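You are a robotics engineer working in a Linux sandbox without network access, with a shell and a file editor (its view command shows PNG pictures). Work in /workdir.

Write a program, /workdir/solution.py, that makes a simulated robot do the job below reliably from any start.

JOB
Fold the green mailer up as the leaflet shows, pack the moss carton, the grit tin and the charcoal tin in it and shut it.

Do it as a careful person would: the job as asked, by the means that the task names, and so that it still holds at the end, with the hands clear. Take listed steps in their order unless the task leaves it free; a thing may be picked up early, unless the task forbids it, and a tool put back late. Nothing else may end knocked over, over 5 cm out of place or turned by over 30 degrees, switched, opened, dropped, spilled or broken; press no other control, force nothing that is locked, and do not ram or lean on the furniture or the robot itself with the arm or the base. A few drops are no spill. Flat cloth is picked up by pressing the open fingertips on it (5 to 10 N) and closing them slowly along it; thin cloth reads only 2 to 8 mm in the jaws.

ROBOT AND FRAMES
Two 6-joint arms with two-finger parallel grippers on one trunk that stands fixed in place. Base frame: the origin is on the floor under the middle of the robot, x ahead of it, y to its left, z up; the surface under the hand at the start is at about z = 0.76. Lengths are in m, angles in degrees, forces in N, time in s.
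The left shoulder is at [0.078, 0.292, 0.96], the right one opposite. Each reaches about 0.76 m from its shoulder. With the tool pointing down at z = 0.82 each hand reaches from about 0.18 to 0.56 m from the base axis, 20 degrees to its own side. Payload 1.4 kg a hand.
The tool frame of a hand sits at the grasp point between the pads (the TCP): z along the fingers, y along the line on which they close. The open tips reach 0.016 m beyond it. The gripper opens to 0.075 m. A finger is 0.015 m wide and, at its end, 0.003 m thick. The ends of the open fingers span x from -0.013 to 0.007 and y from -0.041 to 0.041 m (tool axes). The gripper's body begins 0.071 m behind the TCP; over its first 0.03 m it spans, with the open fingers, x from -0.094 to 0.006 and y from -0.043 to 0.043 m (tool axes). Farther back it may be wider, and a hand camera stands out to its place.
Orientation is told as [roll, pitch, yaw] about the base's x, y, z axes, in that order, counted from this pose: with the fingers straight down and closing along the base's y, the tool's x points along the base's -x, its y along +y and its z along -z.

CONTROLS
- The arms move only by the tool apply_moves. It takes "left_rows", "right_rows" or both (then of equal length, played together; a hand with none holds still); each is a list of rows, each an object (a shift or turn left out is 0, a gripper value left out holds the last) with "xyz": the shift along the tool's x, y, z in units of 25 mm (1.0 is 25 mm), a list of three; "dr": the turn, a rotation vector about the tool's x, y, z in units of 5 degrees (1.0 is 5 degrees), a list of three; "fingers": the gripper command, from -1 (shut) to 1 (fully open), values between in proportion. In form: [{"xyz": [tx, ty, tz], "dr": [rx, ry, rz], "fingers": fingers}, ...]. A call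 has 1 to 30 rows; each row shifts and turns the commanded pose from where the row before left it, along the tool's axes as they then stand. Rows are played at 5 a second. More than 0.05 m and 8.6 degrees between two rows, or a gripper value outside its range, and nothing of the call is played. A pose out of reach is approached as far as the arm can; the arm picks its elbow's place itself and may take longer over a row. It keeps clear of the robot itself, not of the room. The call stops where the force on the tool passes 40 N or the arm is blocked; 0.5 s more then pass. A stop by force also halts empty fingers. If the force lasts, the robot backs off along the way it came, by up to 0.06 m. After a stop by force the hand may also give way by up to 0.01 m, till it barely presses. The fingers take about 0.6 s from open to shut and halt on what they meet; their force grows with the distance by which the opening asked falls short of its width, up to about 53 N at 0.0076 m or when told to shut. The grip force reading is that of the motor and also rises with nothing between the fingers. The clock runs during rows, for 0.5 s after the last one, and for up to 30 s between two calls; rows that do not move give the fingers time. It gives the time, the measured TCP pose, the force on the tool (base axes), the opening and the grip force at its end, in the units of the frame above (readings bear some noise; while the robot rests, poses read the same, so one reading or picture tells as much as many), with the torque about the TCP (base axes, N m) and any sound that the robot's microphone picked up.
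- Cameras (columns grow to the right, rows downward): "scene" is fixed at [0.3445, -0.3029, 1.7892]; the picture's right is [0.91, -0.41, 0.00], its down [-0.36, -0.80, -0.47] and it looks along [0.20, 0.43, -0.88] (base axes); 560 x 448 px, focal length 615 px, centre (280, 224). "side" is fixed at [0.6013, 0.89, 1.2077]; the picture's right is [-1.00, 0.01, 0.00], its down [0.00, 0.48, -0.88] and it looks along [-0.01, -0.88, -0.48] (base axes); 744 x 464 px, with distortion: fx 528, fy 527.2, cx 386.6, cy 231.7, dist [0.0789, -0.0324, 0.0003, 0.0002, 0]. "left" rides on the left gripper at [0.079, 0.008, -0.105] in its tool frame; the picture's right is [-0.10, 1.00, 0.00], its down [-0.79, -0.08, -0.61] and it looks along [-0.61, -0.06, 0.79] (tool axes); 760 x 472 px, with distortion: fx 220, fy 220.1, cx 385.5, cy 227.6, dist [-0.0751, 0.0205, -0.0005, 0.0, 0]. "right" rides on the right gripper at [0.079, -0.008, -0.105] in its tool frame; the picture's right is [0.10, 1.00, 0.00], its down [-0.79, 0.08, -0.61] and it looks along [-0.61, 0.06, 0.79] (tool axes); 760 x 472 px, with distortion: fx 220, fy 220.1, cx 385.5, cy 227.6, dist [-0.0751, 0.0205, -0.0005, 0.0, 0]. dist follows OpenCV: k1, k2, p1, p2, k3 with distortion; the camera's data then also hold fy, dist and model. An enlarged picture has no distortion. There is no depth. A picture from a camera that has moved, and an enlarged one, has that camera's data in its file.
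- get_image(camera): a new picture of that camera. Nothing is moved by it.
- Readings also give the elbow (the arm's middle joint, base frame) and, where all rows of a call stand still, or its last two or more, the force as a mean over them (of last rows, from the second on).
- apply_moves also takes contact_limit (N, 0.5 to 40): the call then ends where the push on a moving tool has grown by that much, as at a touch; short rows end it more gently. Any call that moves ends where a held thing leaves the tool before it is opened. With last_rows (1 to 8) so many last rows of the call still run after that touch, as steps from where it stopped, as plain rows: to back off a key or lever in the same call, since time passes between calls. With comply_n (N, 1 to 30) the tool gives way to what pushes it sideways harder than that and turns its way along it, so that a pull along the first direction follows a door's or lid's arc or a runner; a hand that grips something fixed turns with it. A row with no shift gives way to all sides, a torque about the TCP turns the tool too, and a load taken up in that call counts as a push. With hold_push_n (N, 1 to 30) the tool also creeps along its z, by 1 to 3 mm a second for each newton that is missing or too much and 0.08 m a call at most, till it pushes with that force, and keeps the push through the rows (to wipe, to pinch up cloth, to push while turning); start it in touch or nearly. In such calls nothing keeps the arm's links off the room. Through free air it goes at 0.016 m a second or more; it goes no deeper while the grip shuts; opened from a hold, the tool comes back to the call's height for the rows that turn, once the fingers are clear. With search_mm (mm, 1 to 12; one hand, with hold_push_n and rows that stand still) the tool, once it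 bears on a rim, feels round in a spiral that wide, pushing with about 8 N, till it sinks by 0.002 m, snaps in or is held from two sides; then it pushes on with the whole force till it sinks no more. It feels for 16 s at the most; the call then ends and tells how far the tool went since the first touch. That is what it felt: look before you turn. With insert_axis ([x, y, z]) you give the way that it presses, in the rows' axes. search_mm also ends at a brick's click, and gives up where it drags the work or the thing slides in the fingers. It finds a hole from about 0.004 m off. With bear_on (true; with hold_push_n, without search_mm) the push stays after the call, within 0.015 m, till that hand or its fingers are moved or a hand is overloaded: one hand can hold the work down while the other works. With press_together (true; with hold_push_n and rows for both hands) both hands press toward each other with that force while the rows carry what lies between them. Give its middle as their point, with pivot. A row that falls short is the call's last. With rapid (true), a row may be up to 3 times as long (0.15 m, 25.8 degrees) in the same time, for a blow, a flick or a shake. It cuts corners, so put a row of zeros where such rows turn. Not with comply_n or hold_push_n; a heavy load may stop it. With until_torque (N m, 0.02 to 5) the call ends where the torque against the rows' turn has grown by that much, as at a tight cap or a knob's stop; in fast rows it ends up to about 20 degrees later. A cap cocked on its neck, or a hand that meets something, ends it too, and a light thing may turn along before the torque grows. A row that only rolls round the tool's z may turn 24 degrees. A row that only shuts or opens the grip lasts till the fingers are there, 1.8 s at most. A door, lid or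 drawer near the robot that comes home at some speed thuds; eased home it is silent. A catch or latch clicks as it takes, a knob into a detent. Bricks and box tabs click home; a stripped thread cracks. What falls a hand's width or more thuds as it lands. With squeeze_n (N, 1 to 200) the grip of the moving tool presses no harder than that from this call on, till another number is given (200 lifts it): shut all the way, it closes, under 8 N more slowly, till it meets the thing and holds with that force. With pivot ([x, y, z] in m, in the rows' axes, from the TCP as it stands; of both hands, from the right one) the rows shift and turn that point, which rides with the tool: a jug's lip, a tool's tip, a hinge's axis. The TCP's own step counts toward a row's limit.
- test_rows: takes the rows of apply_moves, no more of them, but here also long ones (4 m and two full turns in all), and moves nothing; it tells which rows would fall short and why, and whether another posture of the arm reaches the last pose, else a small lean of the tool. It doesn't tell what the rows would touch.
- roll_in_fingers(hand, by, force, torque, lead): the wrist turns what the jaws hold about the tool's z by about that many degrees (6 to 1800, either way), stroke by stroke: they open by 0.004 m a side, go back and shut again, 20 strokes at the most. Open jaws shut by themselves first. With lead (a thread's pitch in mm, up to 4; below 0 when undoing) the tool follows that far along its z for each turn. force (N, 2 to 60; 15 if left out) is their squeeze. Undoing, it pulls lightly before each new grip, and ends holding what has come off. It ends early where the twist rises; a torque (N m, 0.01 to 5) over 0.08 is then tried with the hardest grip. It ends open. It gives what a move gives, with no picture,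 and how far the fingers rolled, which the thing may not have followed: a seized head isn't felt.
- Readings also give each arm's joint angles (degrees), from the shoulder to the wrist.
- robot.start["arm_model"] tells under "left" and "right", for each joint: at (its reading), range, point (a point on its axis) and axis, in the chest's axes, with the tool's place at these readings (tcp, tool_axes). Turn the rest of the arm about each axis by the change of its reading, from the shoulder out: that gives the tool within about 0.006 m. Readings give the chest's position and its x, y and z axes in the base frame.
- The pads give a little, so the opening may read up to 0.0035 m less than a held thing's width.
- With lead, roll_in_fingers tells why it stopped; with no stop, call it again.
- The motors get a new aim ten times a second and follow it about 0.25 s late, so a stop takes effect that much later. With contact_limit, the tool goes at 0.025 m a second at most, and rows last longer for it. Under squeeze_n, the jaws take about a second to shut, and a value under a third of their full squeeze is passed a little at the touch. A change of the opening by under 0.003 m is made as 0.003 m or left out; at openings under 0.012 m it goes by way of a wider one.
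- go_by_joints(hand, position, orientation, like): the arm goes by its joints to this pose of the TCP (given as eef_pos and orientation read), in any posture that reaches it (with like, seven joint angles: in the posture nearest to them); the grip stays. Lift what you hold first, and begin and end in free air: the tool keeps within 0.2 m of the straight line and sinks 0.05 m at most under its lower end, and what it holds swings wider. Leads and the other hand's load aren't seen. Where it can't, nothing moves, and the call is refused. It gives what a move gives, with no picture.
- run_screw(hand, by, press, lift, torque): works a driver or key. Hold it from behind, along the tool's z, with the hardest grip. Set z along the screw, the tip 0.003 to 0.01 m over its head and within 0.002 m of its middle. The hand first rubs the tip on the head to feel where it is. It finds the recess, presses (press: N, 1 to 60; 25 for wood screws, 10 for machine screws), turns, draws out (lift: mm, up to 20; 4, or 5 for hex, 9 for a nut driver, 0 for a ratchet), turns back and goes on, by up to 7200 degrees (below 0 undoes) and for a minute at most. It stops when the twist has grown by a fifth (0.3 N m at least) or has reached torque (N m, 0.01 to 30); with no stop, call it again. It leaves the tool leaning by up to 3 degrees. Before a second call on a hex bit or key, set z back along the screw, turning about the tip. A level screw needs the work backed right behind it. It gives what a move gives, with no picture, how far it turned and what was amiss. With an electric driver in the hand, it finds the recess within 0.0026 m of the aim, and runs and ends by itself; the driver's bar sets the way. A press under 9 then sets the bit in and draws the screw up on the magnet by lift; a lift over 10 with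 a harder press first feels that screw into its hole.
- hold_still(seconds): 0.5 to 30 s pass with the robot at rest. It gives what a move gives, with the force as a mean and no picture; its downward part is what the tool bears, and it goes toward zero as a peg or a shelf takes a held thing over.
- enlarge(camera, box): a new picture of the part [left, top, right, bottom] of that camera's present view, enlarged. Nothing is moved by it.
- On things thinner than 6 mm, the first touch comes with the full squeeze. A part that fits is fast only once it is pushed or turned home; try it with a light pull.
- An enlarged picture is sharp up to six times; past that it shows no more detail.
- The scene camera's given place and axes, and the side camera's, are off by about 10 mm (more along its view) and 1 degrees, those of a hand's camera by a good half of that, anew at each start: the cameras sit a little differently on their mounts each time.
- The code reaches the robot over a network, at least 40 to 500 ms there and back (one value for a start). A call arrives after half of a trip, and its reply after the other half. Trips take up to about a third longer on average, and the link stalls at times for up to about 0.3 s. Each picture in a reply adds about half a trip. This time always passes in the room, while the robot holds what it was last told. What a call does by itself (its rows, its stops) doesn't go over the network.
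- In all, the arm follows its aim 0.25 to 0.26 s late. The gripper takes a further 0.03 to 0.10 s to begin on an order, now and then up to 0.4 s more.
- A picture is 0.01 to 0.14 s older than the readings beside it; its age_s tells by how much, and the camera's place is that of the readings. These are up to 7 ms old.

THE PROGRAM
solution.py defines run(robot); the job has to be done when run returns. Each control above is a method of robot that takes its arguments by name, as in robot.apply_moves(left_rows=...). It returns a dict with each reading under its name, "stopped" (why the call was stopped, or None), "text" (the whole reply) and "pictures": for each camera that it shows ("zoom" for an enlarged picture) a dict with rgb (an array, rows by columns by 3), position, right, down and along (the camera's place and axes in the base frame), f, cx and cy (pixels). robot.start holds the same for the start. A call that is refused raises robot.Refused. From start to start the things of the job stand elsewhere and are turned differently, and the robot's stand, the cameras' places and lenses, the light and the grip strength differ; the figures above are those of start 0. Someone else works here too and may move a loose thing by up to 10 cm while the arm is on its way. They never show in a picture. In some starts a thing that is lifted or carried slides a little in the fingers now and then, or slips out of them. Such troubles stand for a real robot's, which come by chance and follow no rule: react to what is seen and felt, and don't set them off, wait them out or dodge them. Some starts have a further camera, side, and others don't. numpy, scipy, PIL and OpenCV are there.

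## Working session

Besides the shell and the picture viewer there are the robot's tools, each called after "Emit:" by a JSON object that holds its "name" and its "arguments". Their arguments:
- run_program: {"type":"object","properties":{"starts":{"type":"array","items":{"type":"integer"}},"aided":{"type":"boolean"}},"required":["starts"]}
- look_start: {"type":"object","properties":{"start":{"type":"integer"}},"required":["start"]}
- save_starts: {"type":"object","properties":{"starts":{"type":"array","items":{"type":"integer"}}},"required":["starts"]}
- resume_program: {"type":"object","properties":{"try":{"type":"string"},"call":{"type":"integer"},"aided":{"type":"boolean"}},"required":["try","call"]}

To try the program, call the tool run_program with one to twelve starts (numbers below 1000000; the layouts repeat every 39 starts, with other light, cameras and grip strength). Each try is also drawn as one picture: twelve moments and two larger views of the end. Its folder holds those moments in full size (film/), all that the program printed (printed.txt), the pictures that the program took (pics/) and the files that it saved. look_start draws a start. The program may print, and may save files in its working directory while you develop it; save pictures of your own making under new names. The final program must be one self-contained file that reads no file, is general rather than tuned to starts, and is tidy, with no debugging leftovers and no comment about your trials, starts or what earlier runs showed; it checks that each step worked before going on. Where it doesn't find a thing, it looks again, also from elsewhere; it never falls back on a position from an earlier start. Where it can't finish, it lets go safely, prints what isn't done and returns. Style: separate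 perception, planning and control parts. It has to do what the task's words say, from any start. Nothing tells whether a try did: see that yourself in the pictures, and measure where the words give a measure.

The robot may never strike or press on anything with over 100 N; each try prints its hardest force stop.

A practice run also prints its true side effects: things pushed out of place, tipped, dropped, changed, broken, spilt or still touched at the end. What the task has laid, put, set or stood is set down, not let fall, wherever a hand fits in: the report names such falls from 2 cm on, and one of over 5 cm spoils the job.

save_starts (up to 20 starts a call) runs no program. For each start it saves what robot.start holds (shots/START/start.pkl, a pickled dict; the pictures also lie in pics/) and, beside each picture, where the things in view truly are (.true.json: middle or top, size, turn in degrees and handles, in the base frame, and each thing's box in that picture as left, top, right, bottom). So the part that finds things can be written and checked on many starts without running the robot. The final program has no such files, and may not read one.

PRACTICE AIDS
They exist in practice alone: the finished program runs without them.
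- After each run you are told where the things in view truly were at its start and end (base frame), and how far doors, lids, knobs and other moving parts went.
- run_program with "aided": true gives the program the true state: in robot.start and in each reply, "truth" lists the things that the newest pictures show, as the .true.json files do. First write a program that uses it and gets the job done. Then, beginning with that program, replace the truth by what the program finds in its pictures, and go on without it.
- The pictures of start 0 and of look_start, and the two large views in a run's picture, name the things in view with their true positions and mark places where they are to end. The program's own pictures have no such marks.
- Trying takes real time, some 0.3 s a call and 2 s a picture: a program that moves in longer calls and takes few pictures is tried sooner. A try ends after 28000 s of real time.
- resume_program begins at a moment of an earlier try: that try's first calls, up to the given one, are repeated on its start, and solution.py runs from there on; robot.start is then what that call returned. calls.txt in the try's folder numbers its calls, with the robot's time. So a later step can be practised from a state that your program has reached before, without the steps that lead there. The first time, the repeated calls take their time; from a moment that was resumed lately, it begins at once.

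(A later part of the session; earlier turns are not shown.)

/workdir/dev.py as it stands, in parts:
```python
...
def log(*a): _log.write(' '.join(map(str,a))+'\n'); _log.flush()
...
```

View /workdir/runs/066_start46/film.png

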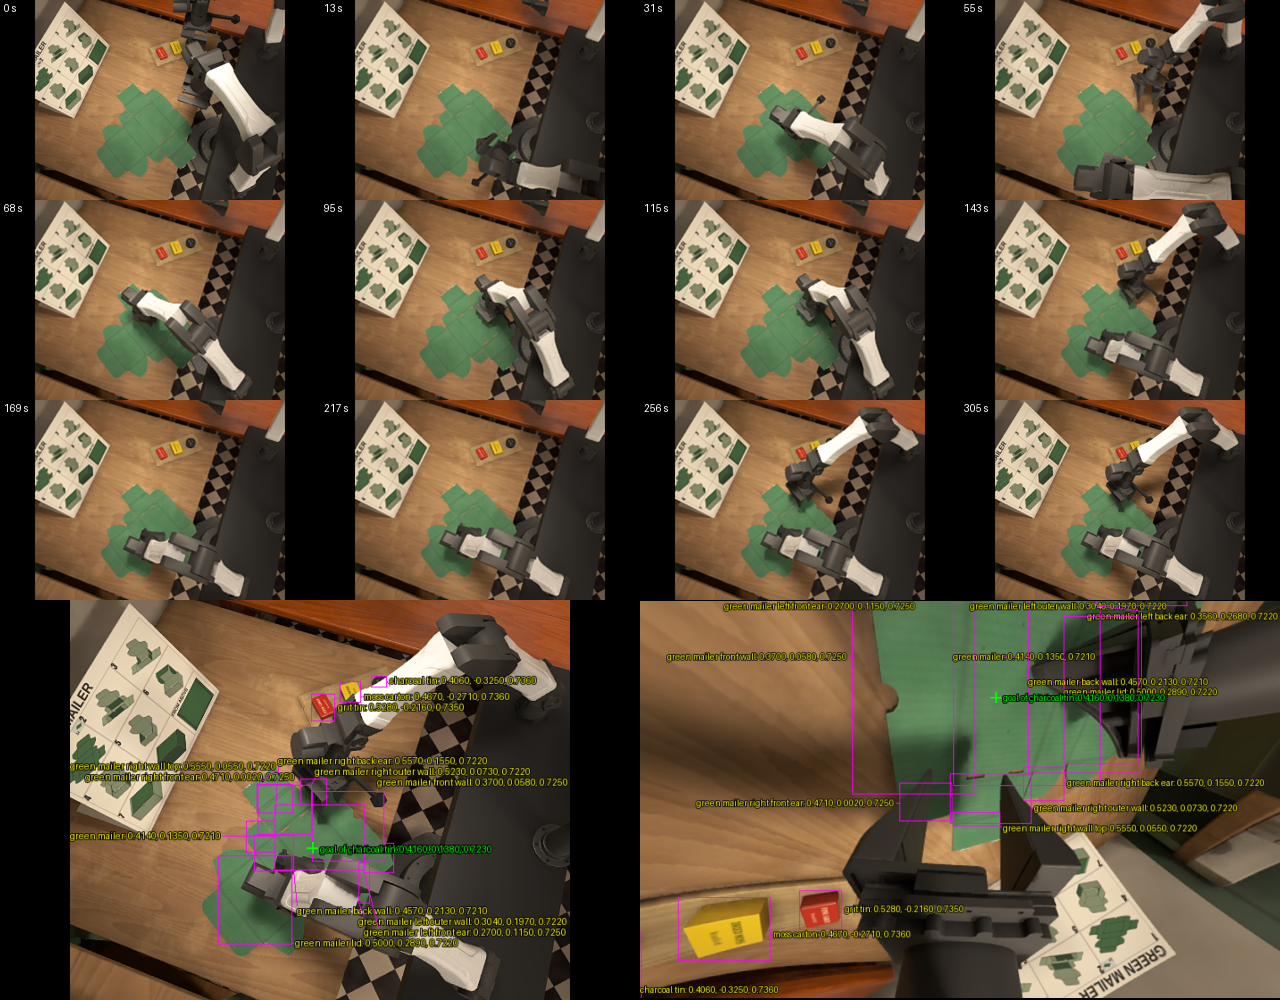

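```bash
cd /workdir; python3 - <<'E'
import re,glob
for d in sorted(glob.glob('runs/06[456]_*')):
    o=[]
    for l in open(d+'/log.txt'):
        if l.startswith('== set the') or l.startswith('== lift'): break
        m=re.search(r'lever ([lr]) \[(.*?)\] err \[(.*?)\] P \[(.*?)\] op ([\d.]+)',l)
        if m:
            p=list(map(float,m[2].split())); e=list(map(float,m[3].split())); P=list(map(float,m[4].split()))
            if p[2]<0 or (p[0]>-50): o.append('L%s(e%.0f,%.0f op%.0f P%.0f)'%(m[1],e[0],e[2],float(m[5]),P[2]))
            elif p[0]<-60: o.append('<%.0f,%.0f,%.0f>'%tuple(e))
        if 'LOOK' in l:
            f=re.search(r'FR=(\S+)',l); t='F'+(f[1] if f else '0'); pos=re.search(r'\[(.*?)\] (-?\d+)',l)
            if not o: o.append('[%s]%s'%(pos[1],pos[2]))
            if o[-1]!=t and o[-1][0] in 'LWS': o.append(t)
        if 'STOP' in l: o.append('STOP')
        if 'press_on' in l: o.append('W')
        if l.startswith('==') and o: o.append('|')
    print(d[5:],' '.join(o)[:260])
E
```

```text
064_start0 [493 215]0 | <-2,3,2> Ll(e18,-9 op2 P-16) F0 <-2,1,2> Ll(e13,-4 op29 P-19) F5 W F4 | W F24 | | | |
064_start1 [294  37]-30 | <-3,-1,2> Ll(e-4,2 op61 P-19) F9 W F9
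064_start11 [356 154]-12 | <-5,-2,-1> Ll(e7,-10 op18 P-16) F3 <-3,-3,-1> Ll(e7,-8 op25 P-16) F5 W F4
064_start15 [302 292]-5 | <-5,-1,-0> Ll(e6,-6 op33 P-17) F5 <-5,-2,-0> Ll(e-4,0 op61 P-18) F8 W F8
064_start20 [402  95]2 | <-2,-0,1> Ll(e2,-2 op46 P-18) F7 W F6
064_start4 [419  53]30 | <-2,-1,2> Ll(e7,-3 op40 P-17) F9 W F10
064_start7 [434 129]59 | <-0,-2,2> Ll(e5,0 op54 P-21) F12 W F12
064_start9 [457 114]-2 | <-5,4,1> STOP F0 | <-4,4,2> Ll(e-3,2 op61 P-19) F8 W F9
065_start0 [493 216]0 | STOP F0 | <-4,-1,1> Ll(e-2,2 op60 P-20) F9 W F9
065_start1 [294  37]-30 | <0,-1,2> Ll(e-1,2 op66 P-20) F12 W F11
065_start11 [356 153]-12 | <-4,-2,-1> Ll(e3,-5 op38 P-17) F8 W F7
065_start12 [409 277]16 | <-1,-2,-2> Ll(e14,-10 op25 P-16) F3 <-2,-3,-1> Ll(e8,-8 op35 P-16) F5 W F5
065_start15 [302 292]-5 | <-4,-1,-0> STOP Ll(e1,11 op62 P0) F0 | <-3,0,-0> Ll(e-2,1 op63 P-19) F11 W F10
065_start19 [343  -1]30 | <-1,-2,2> Ll(e10,-3 op36 P-20) F6 W F6
065_start20 [402  95]2 | <-2,-0,1> STOP Ll(e-5,4 op62 P0) F8 | W F8 | W F12
065_start4 [419  54]30 | <-2,0,2> Ll(e3,-0 op52 P-18) F10 W F10
065_start6 [341 263]28 | <-0,-2,-1> Ll(e-1,1 op66 P-17) F12 W F11
065_start7 [434 128]59 | <-2,-1,2> Ll(e7,-2 op44 P-19) F5 <0,-1,2> Ll(e9,-0 op48 P-21) F7 W F7 | W F8
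066_start39 [494 216]0 | STOP F0 | STOP F0 | <-3,3,-0> Ll(e-1,1 op64 P-18) F10 W F11
066_start40 [295  37]-30 | <-1,-3,2> Ll(e10,-7 op22 P-16) F7 W F6
066_start43 [418  55]30 | <-2,-1,1> Ll(e13,-7 op19 P-17) F4 <-2,-1,1> Ll(e4,-2 op44 P-19) F9 W F9
066_start44 [340 238]27 | <0,-2,-1> Ll(e8,-4 op42 P-19) F8 W F8
066_start45 [341 262]28 | <-2,-1,-0> STOP Ll(e-3,3 op64 P0) F9 | W F10
066_start46 [433 128]59 | <-0,-0,1> Ll(e13,-4 op36 P-18) F0 <-1,0,1> Ll(e10,-3 op42 P-18) F4 W F5 | W F7 | W F6 | W F7
066_start50 [357 153]-12 | <-4,-1,-1> Ll(e12,-9 op16 P-16) F7 W F6
066_start51 [404 280]16 | <-2,-1,-4> Ll(e-1,-3 op62 P-17) F8 W F7
066_start54 [300 292]-5 | <-3,-1,-0> STOP Ll(e4,-6 op32 P0) F0 | <-3,-0,-0> Ll(e19,-12 op0 P-15) F3 <-3,-0,-0> Ll(e9,-6 op30 P-17) F8 | W F6
066_start58 [344  -2]29 | <-2,-3,2> Lr(e-1,2 op64 P-20) F12 W F11
066_start59 [403  94]2 | <-2,-0,1> Ll(e-2,2 op65 P-20) F11 W F10
066_start60 [362 160]17 | <-1,-1,-0> Ll(e11,-8 op21 P-16) F4 <-1,-0,-0> Ll(e10,-6 op29 P-16) F6 W F5
```

```bash
cd /workdir; ./lg 066_start39 38 70 | cut -c1-200; ./lg 066_start54 60 112 | cut -c1-200
```

```text
--
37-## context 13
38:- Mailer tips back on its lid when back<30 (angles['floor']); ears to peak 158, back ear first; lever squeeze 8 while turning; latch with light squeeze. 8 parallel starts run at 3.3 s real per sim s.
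== raise the front wall 38 58s
STOP 43 row 15 (left hand): at 40 N (the readings are from after the stop); the commanded pose is now the me ('l', [2.0, -1.0], [-5.0, -10.0]) ('r', [0.0, 0.0], [0.0, 0.0
43 run l [0 0 3] e[27 0 1] P[0.0 0.0 0.0] op 0.0
FAILED 43 Bump ['raise_front', 'lay_out', 'perform', 'run', 'follow', 'follow', 'play']
RECOVER 43
48 74s LOOK ag0.94 [474 217] 0 e0.6/-0.0 mv20
anchor 50 l [-3.8 -1.4 -0.7] [0.1 0.9 0]
anchor 51 r [0.1 -0.1 0] [0. 0. 0.]
== raise the front wall 54 80s
STOP 59 row 14 (left hand): at 40 N (the readings are from after the stop); the commanded pose is now the me ('l', [-2.0, 1.0, 0.0], [-5.0, -10.0]) ('r', [0.0, 0.0], [0.0
59 run l [0 0 3] e[16 0 0] P[0.0 0.0 0.0] op 0.0
FAILED 59 Bump ['raise_front', 'lay_out', 'perform', 'run', 'follow', 'follow', 'play']
RECOVER 59
64 92s LOOK ag0.94 [460 218] 0 e0.3/-0.2 mv14
anchor 66 l [-3.4 -2.1 -0.6] [0.1 0.8 -0.1]
anchor 67 r [0. -0. 0.] [0. 0. 0.]
== raise the front wall 70 99s
68 lever l [-65 28 3] e[-3 -1 0] P[-0.1 0.2 -18] op 75.0
STOP 70 row 18 (left hand): at 40 N (the readings are from after the stop); the commanded pose is now the me ('l', [1.0, 0.0], [-0.0, -19.0]) ('r', [-0.0, -1.0, -1.0], [0
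70 lever l [-36 28 -7] e[4 -1 -6] P[0.0 0.0 0.0] op 31.5
FAILED 70 Bump ['raise_front', 'lever', 'follow', 'follow', 'play']
RECOVER 70
75 120s LOOK ag0.95 [403 235] -3 e0.4/-0.1 mv3
anchor 77 l [0.1 2.1 9.1] [1.4 -1. 0.4]
anchor 78 r [0.1 -0.1 0] [0. 0. 0.]
== raise the front wall 81 127s
86 lever l [-65 28 3] e[-3 0 0] P[-0.3 -0.2 -16] op 74.4
88 lever l [-36 28 -7] e[19 -5 -12] P[-1.0 -0.2 -15] op 0.0
89 lever l [-51 28 33] e[-2 -1 -3] P[0.5 0.1 1.3] op 74.7
92 153s LOOK ag0.93 [393 235] -3 e0.5/0.4 mv10 FR=3
97 lever l [-66 28 3] e[-3 0 0] P[-0.3 -0.2 -16] op 74.7
99 lever l [-36 28 -7] e[9 -4 -6] P[-0.5 -0.1 -17] op 29.7
100 lever l [-51 28 33] e[-2 -1 -2] P[0.3 0.1 0.8] op 74.7
103 176s LOOK ag0.95 [389 235] -3 e0.4/0.6 mv5 FR=8
107 182s LOOK ag0.95 [389 235] -3 e0.2/0.6 mv0 FR=5
FAILED 107 NoWay('no hand gets at the place') ['raise_front', 'first_of']
RECOVER 107
112 187s LOOK ag0.94 [389 235] -3 e0.3/0.6 mv0 FR=5(8)
== raise the front wall 112 187s
```

```bash
cd /workdir; F="s/l[fb]e=[0-9?()]* //g; s/r[fb]e=[0-9?()]* //g"; ./lg 066_start44 124 180 | cut -c1-150; echo; ./lg 066_start58 514 540 | sed "$F" | cut -c1-150; echo;  ./lg 066_start60 535 560 | sed "$F" | cut -c1-150; for s in 40 43 59; do grep LOOK runs/066_start$s/log.txt | tail -1 | sed "$F"; done
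```

```text
124 208s LOOK ag0.95 [383 231] 12 e0.3/-0.1 mv4 FR=76
== lift the lid 124 208s
128 215s LOOK ag0.88 [383 231] 12 e0.1/-0.0 mv0 FR=77
133 grip r [-65 -30 37] e[0 0 5] P[0.6 1.0 -2.0] op 32.7
135 run r [-63 -30 37] e[0 0 3] P[-1.1 -0.9 2.3] op 2.7
137 tilt r [-63 -30 37] e[0 1 4] P[0.9 1.5 -2.3] op 2.7
STOP 138 row 1 (left hand): at 40 N ('l', [2.0, -2.0], [-0.0, 0.0]) ('r', [-1.0, -1.0, -0.0], [0.0, 0.0])
138 lift_back l [248 44 -25] e[-17 40 -20] P[0.0 0.0 0.0] op 49.8
FAILED 138 Bump ['lift_back', 'follow', 'follow', 'play']
RECOVER 138
143 237s LOOK ag0.00 [383 231] 12 e3.1/-0.0 mv0 TILT10 FR=80 rt=1(5)
anchor 145 l [-2. -2.5 1.4] [-1.1 -2.3 0.3]
149 248s LOOK ag0.94 [383 230] 12 e0.6/-0.0 mv2 FR=77
anchor 151 r [-4.7 0.8 4.5] [-0.5 0.3 -0.4]
154 256s LOOK ag0.87 [382 230] 12 e0.5/-0.0 mv0 FR=77
== lift the lid 154 256s
159 grip r [-65 -30 37] e[0 0 5] P[0.5 0.6 -1.3] op 32.7
161 run r [-63 -30 37] e[0 1 5] P[-0.5 -0.5 1.1] op 2.7
163 tilt r [-63 -30 37] e[-2 -4 -5] P[-0.7 -0.3 2.2] op 2.7
164 lift_back l [248 44 -25] e[5 4 2] P[1.5 -2.2 -2.0] op 49.8
165 tilt r [-63 -30 37] e[8 15 22] P[0.8 -0.3 -3.9] op 2.7
167 let_go r [-69 -30 86] e[3 -1 -2] P[0.3 0.5 -1.2] op 31.5
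169 lift_back r [-25 -65 3] e[-2 0 1] P[0.2 -0.2 -13] op 0.0
172 292s LOOK ag0.83 [394 237] 9 e0.8/-0.4 mv18 FR=74
174 run l [234 100 75] e[0 0 0] P[-1.1 0.6 1.3] op 49.8
177 303s LOOK ag0.86 [394 238] 9 e0.8/-0.4 mv0 FR=74
== lift the lid 177 303s
179 let_go r [-25 -65 3] e[-1 1 1] P[0.6 0.4 -1.9] op 0.0
180 let_go r [-25 -65 23] e[-2 -2 -7] P[0.3 0.2 -0.5] op 0.0

514 run r [-46 -35 64] e[25 8 20] P[2.3 1.6 -8] op 55.4 | box [17.3 6.3] -1 FR=90 BA=91 LI=61 TU=125 lw=95 rw=94
516 run r [-16 -35 64] e[9 3 18] P[3.4 2.3 -20] op 62.0 | box [-13.2 1.4] -2 FR=90 BA=90.9 LI=77.2 TU=100 lw=95 rw=94
519 run r [-16 -35 104] e[-2 -1 -5] P[-1.4 -1.4 4.4] op 62.0 | box [-14.2 1.4] -2 FR=90 BA=90.6 LI=76.8 TU=100 lw=95 rw=94
523 968s LOOK ag0.71 [414 -58] -3 e5.2/0.3 mv11 FR=86(90) BA=95? LI=86(77) TU=91(100) lw=96? rw=97
== shut the lid 523 968s
527 976s LOOK ag0.69 [414 -58] -3 e5.4/0.5 mv1 FR=87 BA=95(91) LI=85(77) TU=89(100) lw=96 rw=97
529 run r [-17 -10 62] e[-1 0 5] P[2.4 0.8 -16] op 61.7 | box [-5.2 0.9] 0 FR=89 BA=90.9 LI=91.5 TU=88 lw=92 rw=92
532 run r [-17 -10 102] e[-3 -2 -5] P[-1.4 -0.7 4.6] op 62.0 | box [-5.2 0.9] 0 FR=89 BA=90.9 LI=91.5 TU=88 lw=92 rw=92
536 993s LOOK ag0.75 [415 -58] -3 e5.4/0.3 mv0 FR=86(89) BA=95(91) LI=86(92) TU=89 lw=96? rw=97(92)
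DONE 536 993s

535 run r [-47 -35 62] e[19 4 14] P[2.9 2.5 -9] op 56.3 | box [20.7 4.9] 1 FR=90 BA=91 LI=68 TU=111 lw=95 rw=94
537 run r [-17 -35 62] e[3 0 7] P[0.8 0.9 -17] op 62.4 | box [-12.4 0.6] -4 FR=89 BA=91.1 LI=91.3 TU=88 lw=92 rw=92
540 run r [-17 -35 102] e[-2 -2 -4] P[-0.3 -0.5 2.0] op 62.7 | box [-12.4 0.6] -4 FR=89 BA=91.0 LI=91.4 TU=88 rw=92
544 925s LOOK ag0.80 [400 24] -6 e4.7/0.3 mv15 FR=86? BA=95? LI=86? TU=89? lw=96(92) rw=97?
== shut the lid 544 925s
548 931s LOOK ag0.82 [400 24] -6 e4.2/0.3 mv1 FR=86(89) BA=95(91) LI=82(91) TU=89 lw=96? rw=97(92)
550 run r [-18 -10 62] e[1 -2 6] P[1.1 0.7 -18] op 62.4 | box [-4.7 0.4] 0 FR=89 BA=91.0 LI=91.5 TU=88 lw=92 rw=92
553 run r [-18 -10 102] e[-1 -2 -4] P[-0.4 -0.4 2.6] op 62.7 | box [-4.7 0.4] 0 FR=89 BA=90.9 LI=91.5 TU=88 lw=92 rw=92
557 948s LOOK ag0.82 [400 24] -6 e4.5/0.2 mv0 FR=86? BA=95? LI=86? TU=89? lw=96(92) rw=97?
DONE 557 948s
551 924s LOOK ag0.78 [398 -49] -3 e2.8/-0.0 mv11  FR=88 BA=94? LI=88(91) TU=88 lw=94? rw=95(91)
512 878s LOOK ag0.74 [412 -41] -4 e1.7/-0.0 mv13  FR=91 BA=94? LI=91 TU=87 lw=95? rw=96
585 1019s LOOK ag0.87 [412 -15] -3 e1.8/-0.4 mv9  FR=89? BA=92? LI=89? TU=85? lw=95(90) rw=96
```

```bash
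cd /workdir; F="s/l[fb]e=[0-9?()]* //g; s/r[fb]e=[0-9?()]* //g"; ./lg 066_start44 500 556 | sed "$F" | cut -c1-130; echo; ./lg 066_start40 351 372 | sed "$F" | cut -c1-150
```

```text
501 942s LOOK ag0.61 [415 119] -14 e2.8/-0.1 mv10 FR=88 BA=89
good char 4 q0.73 [5. 56.] 14 e[2 0] 85 z3 0
good grit 4 q0.55 [-1. -2.] -4 e[-1 0] -3 z3 0
good moss 4 q0.72 [9. -63.] 12 e[2 -8] 5 z3 0
== bend the tuck flap 503 942s
507 950s LOOK ag0.59 [413 119] -14 e1.5/0.0 mv2 FR=90 BA=88
508 grip l [-58 20 37] e[1 1 1] P[0.4 -1.0 -1.5] op 30.4
510 run l [-58 20 37] e[0 1 1] P[0.3 -0.6 -0.9] op 2.3
511 bear_down l [-58 20 37] e[1 2 0] P[1.1 -1.0 -14] op 2.3
515 960s LOOK ag0.47 [417 118] -14 e1.7/-0.4 mv3 FR=88 BA=89
518 bend_tuck r [59 -40 209] e[0 -2 0] P[0.0 0.3 0.1] op 31.9 | box [-1.5 -0.7] 0 FR=89 BA=89
521 bend_tuck r [66 -40 173] e[0 -3 4] P[4.5 2.5 -1.0] op 2.3 | box [-1.5 -0.7] 0 FR=88 BA=85 LI=-13 TU=98
523 bend_tuck r [31 -40 195] e[2 -2 1] P[0.7 1.4 -1.4] op 2.3 | box [-1.5 -0.7] 0 FR=88 BA=89 TU=57
526 bend_tuck r [31 -40 195] e[1 2 3] P[-0.9 -0.9 0.8] op 20.1 | box [-1.5 -0.7] 0 FR=89 BA=89 TU=52
530 983s LOOK ag0.54 [416 118] -14 e1.4/-0.2 mv1 FR=88 BA=89 TU=53
== bend the right wing 530 983s
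533 run r [42 -125 116] e[-2 -1 0] P[-1.5 1.4 -0.9] op 54.0 | box [-1.3 -0.7] 0 FR=90 BA=91 rw=14
535 run r [29 -117 116] e[1 -3 -1] P[-1.4 3.5 -0.2] op 54.0 | box [-1.3 -0.7] 0 FR=90 rw=28
537 run r [20 -105 117] e[0 -2 -3] P[-0.7 2.9 0.3] op 54.0 | box [0.1 -3.7] 0 FR=90 rw=56
539 run r [15 -90 118] e[-1 -4 -4] P[-0.5 2.5 0.3] op 54.0 | box [0.1 -3.7] 0 FR=90 rw=78
541 run r [16 -75 119] e[-1 -4 -6] P[-0.2 2.9 0.6] op 50.9 | box [-2.1 -4.3] 0 FR=90 LI=-2 rw=102
543 run r [22 -60 119] e[0 -4 -4] P[-0.1 2.8 0.2] op 42.2 | box [-2.1 -4.3] 0 FR=89 LI=-2 rw=126
545 run r [32 -49 119] e[-3 -2 -1] P[0.3 1.7 0.4] op 29.3 | box [-2.1 -4.3] 0 FR=89 LI=-2 TU=52 rw=143
547 run r [46 -41 118] e[-4 -1 2] P[0.6 1.1 -0.0] op 15.2 | box [-4. -2.7] 0 FR=89 BA=90 LI=-2 TU=52 rw=164
550 run r [-5 -111 119] e[-2 0 -2] P[0.0 -1.1 0.5] op 72.2 | box [-1.3 -0.7] 0 FR=89 rw=94
554 1011s LOOK ag0.45 [416 118] -14 e1.6/0.1 mv1 FR=89 BA=90? TU=53? rw=93
== bend the left wing 554 1011s
556 let_go l [-58 20 37] e[0 2 1] P[0.7 -1.5 -2.3] op 2.3

== pack the grit tin 351 632s
good grit 1 q0.33 [-107. -246.] -80 e[-1 0] -2 z6 0
354 pick_up r [-108 -247 13] e[2 0 0] P[-0.3 0.6 2.3] op 62.0
356 pack r [-108 -247 63] e[-2 -2 -2] P[-0.4 1.3 3.6] op 41.6
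STOP 357 row 6 (right hand): the held thing left the tool; the commanded pose is now the measured one ('l', [0.0, 0.0], [0.0, 0.0]) ('r', [-2.0, -2.0,
FAILED 357 Bump ['pack', 'put_down', 'go', 'travel', 'play']
RECOVER 357
362 652s LOOK ag0.80 [395 -48] 0 e0.7/0.1 mv1 FR=89 BA=89
anchor 363 l [-0.1 -0.1 0] [-0.1 -0.1 0]
anchor 365 r [1.2 0.2 2.3] [0.1 -0.1 0.2]
368 658s LOOK ag0.82 [395 -47] 0 e0.8/0.1 mv1 FR=89 BA=89?
== find the goods 368 658s
good moss 4 q0.93 [3. -36.] 0 e[0 -1] 0 z3 0
good char 4 q0.54 [56. -227.] 0 e[-1 0] 79 z6 0
good grit 4 q0.65 [-146. -127.] -30 e[-1 0] 0 z0 180
== pack the grit tin 370 658s
good grit 1 q0.50 [-147. -126.] -30 e[-2 0] 0 z0 180
```

```bash
cd /workdir; wc -l src/*.py; cat mk; cat ed.py
```

```text
   360 src/a_geo.py
   317 src/b_per.py
   199 src/b_per2.py
   124 src/b_per3.py
   759 src/c_plan.py
   202 src/d_ctl.py
   284 src/d_work.py
   501 src/e_job.py
  2746 total
#!/usr/bin/env python3
# ./mk final | ./mk "goal to stop before"|end LIMIT_S [run-prefix call] [-q]
import sys,glob,base64,zlib,os
a=[x for x in sys.argv[1:] if x!='-q']; s=''.join(open(f).read() for f in sorted(glob.glob('src/*.py')))
if a[0]!='final':
    ck=''
    if len(a)>2:
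        f=glob.glob(f'runs/{a[2]}*/ck_{a[3]}.pkl')[0]; ck=base64.b64encode(zlib.compress(open(f,'rb').read())).decode(); print(f)
    peek=[] if '-q' in sys.argv else ['latch','roll_over','bend_tuck','curl_wing','shut']
    s+=f'\nLAST={a[0]!r}\nLIMIT={a[1]}\nPEEK={peek}\nCKPT=True\nCHECK={ck!r}\n'+open('dev.py').read()+(open('exp.py').read() if os.path.exists('exp.py') else '')
compile(s,'solution.py','exec'); open('solution.py','w').write(s)
import sys
def sub(f,a,b,n=1):
    f='/workdir/'+(f if '/' in f or f in('dev.py','fake.py') else 'src/'+f); s=open(f).read()
    assert s.count(a)>=1,('missing',a[:70]); assert n==0 or s.count(a)==n,('count',s.count(a),a[:70]); open(f,'w').write(s.replace(a,b))
def cut(f,a,b,new):
    f='/workdir/'+(f if f in('dev.py','fake.py') else 'src/'+f); s=open(f).read(); i=s.index(a); j=s.index(b,i+1) if b else len(s); open(f,'w').write(s[:i]+new+s[j:])
```

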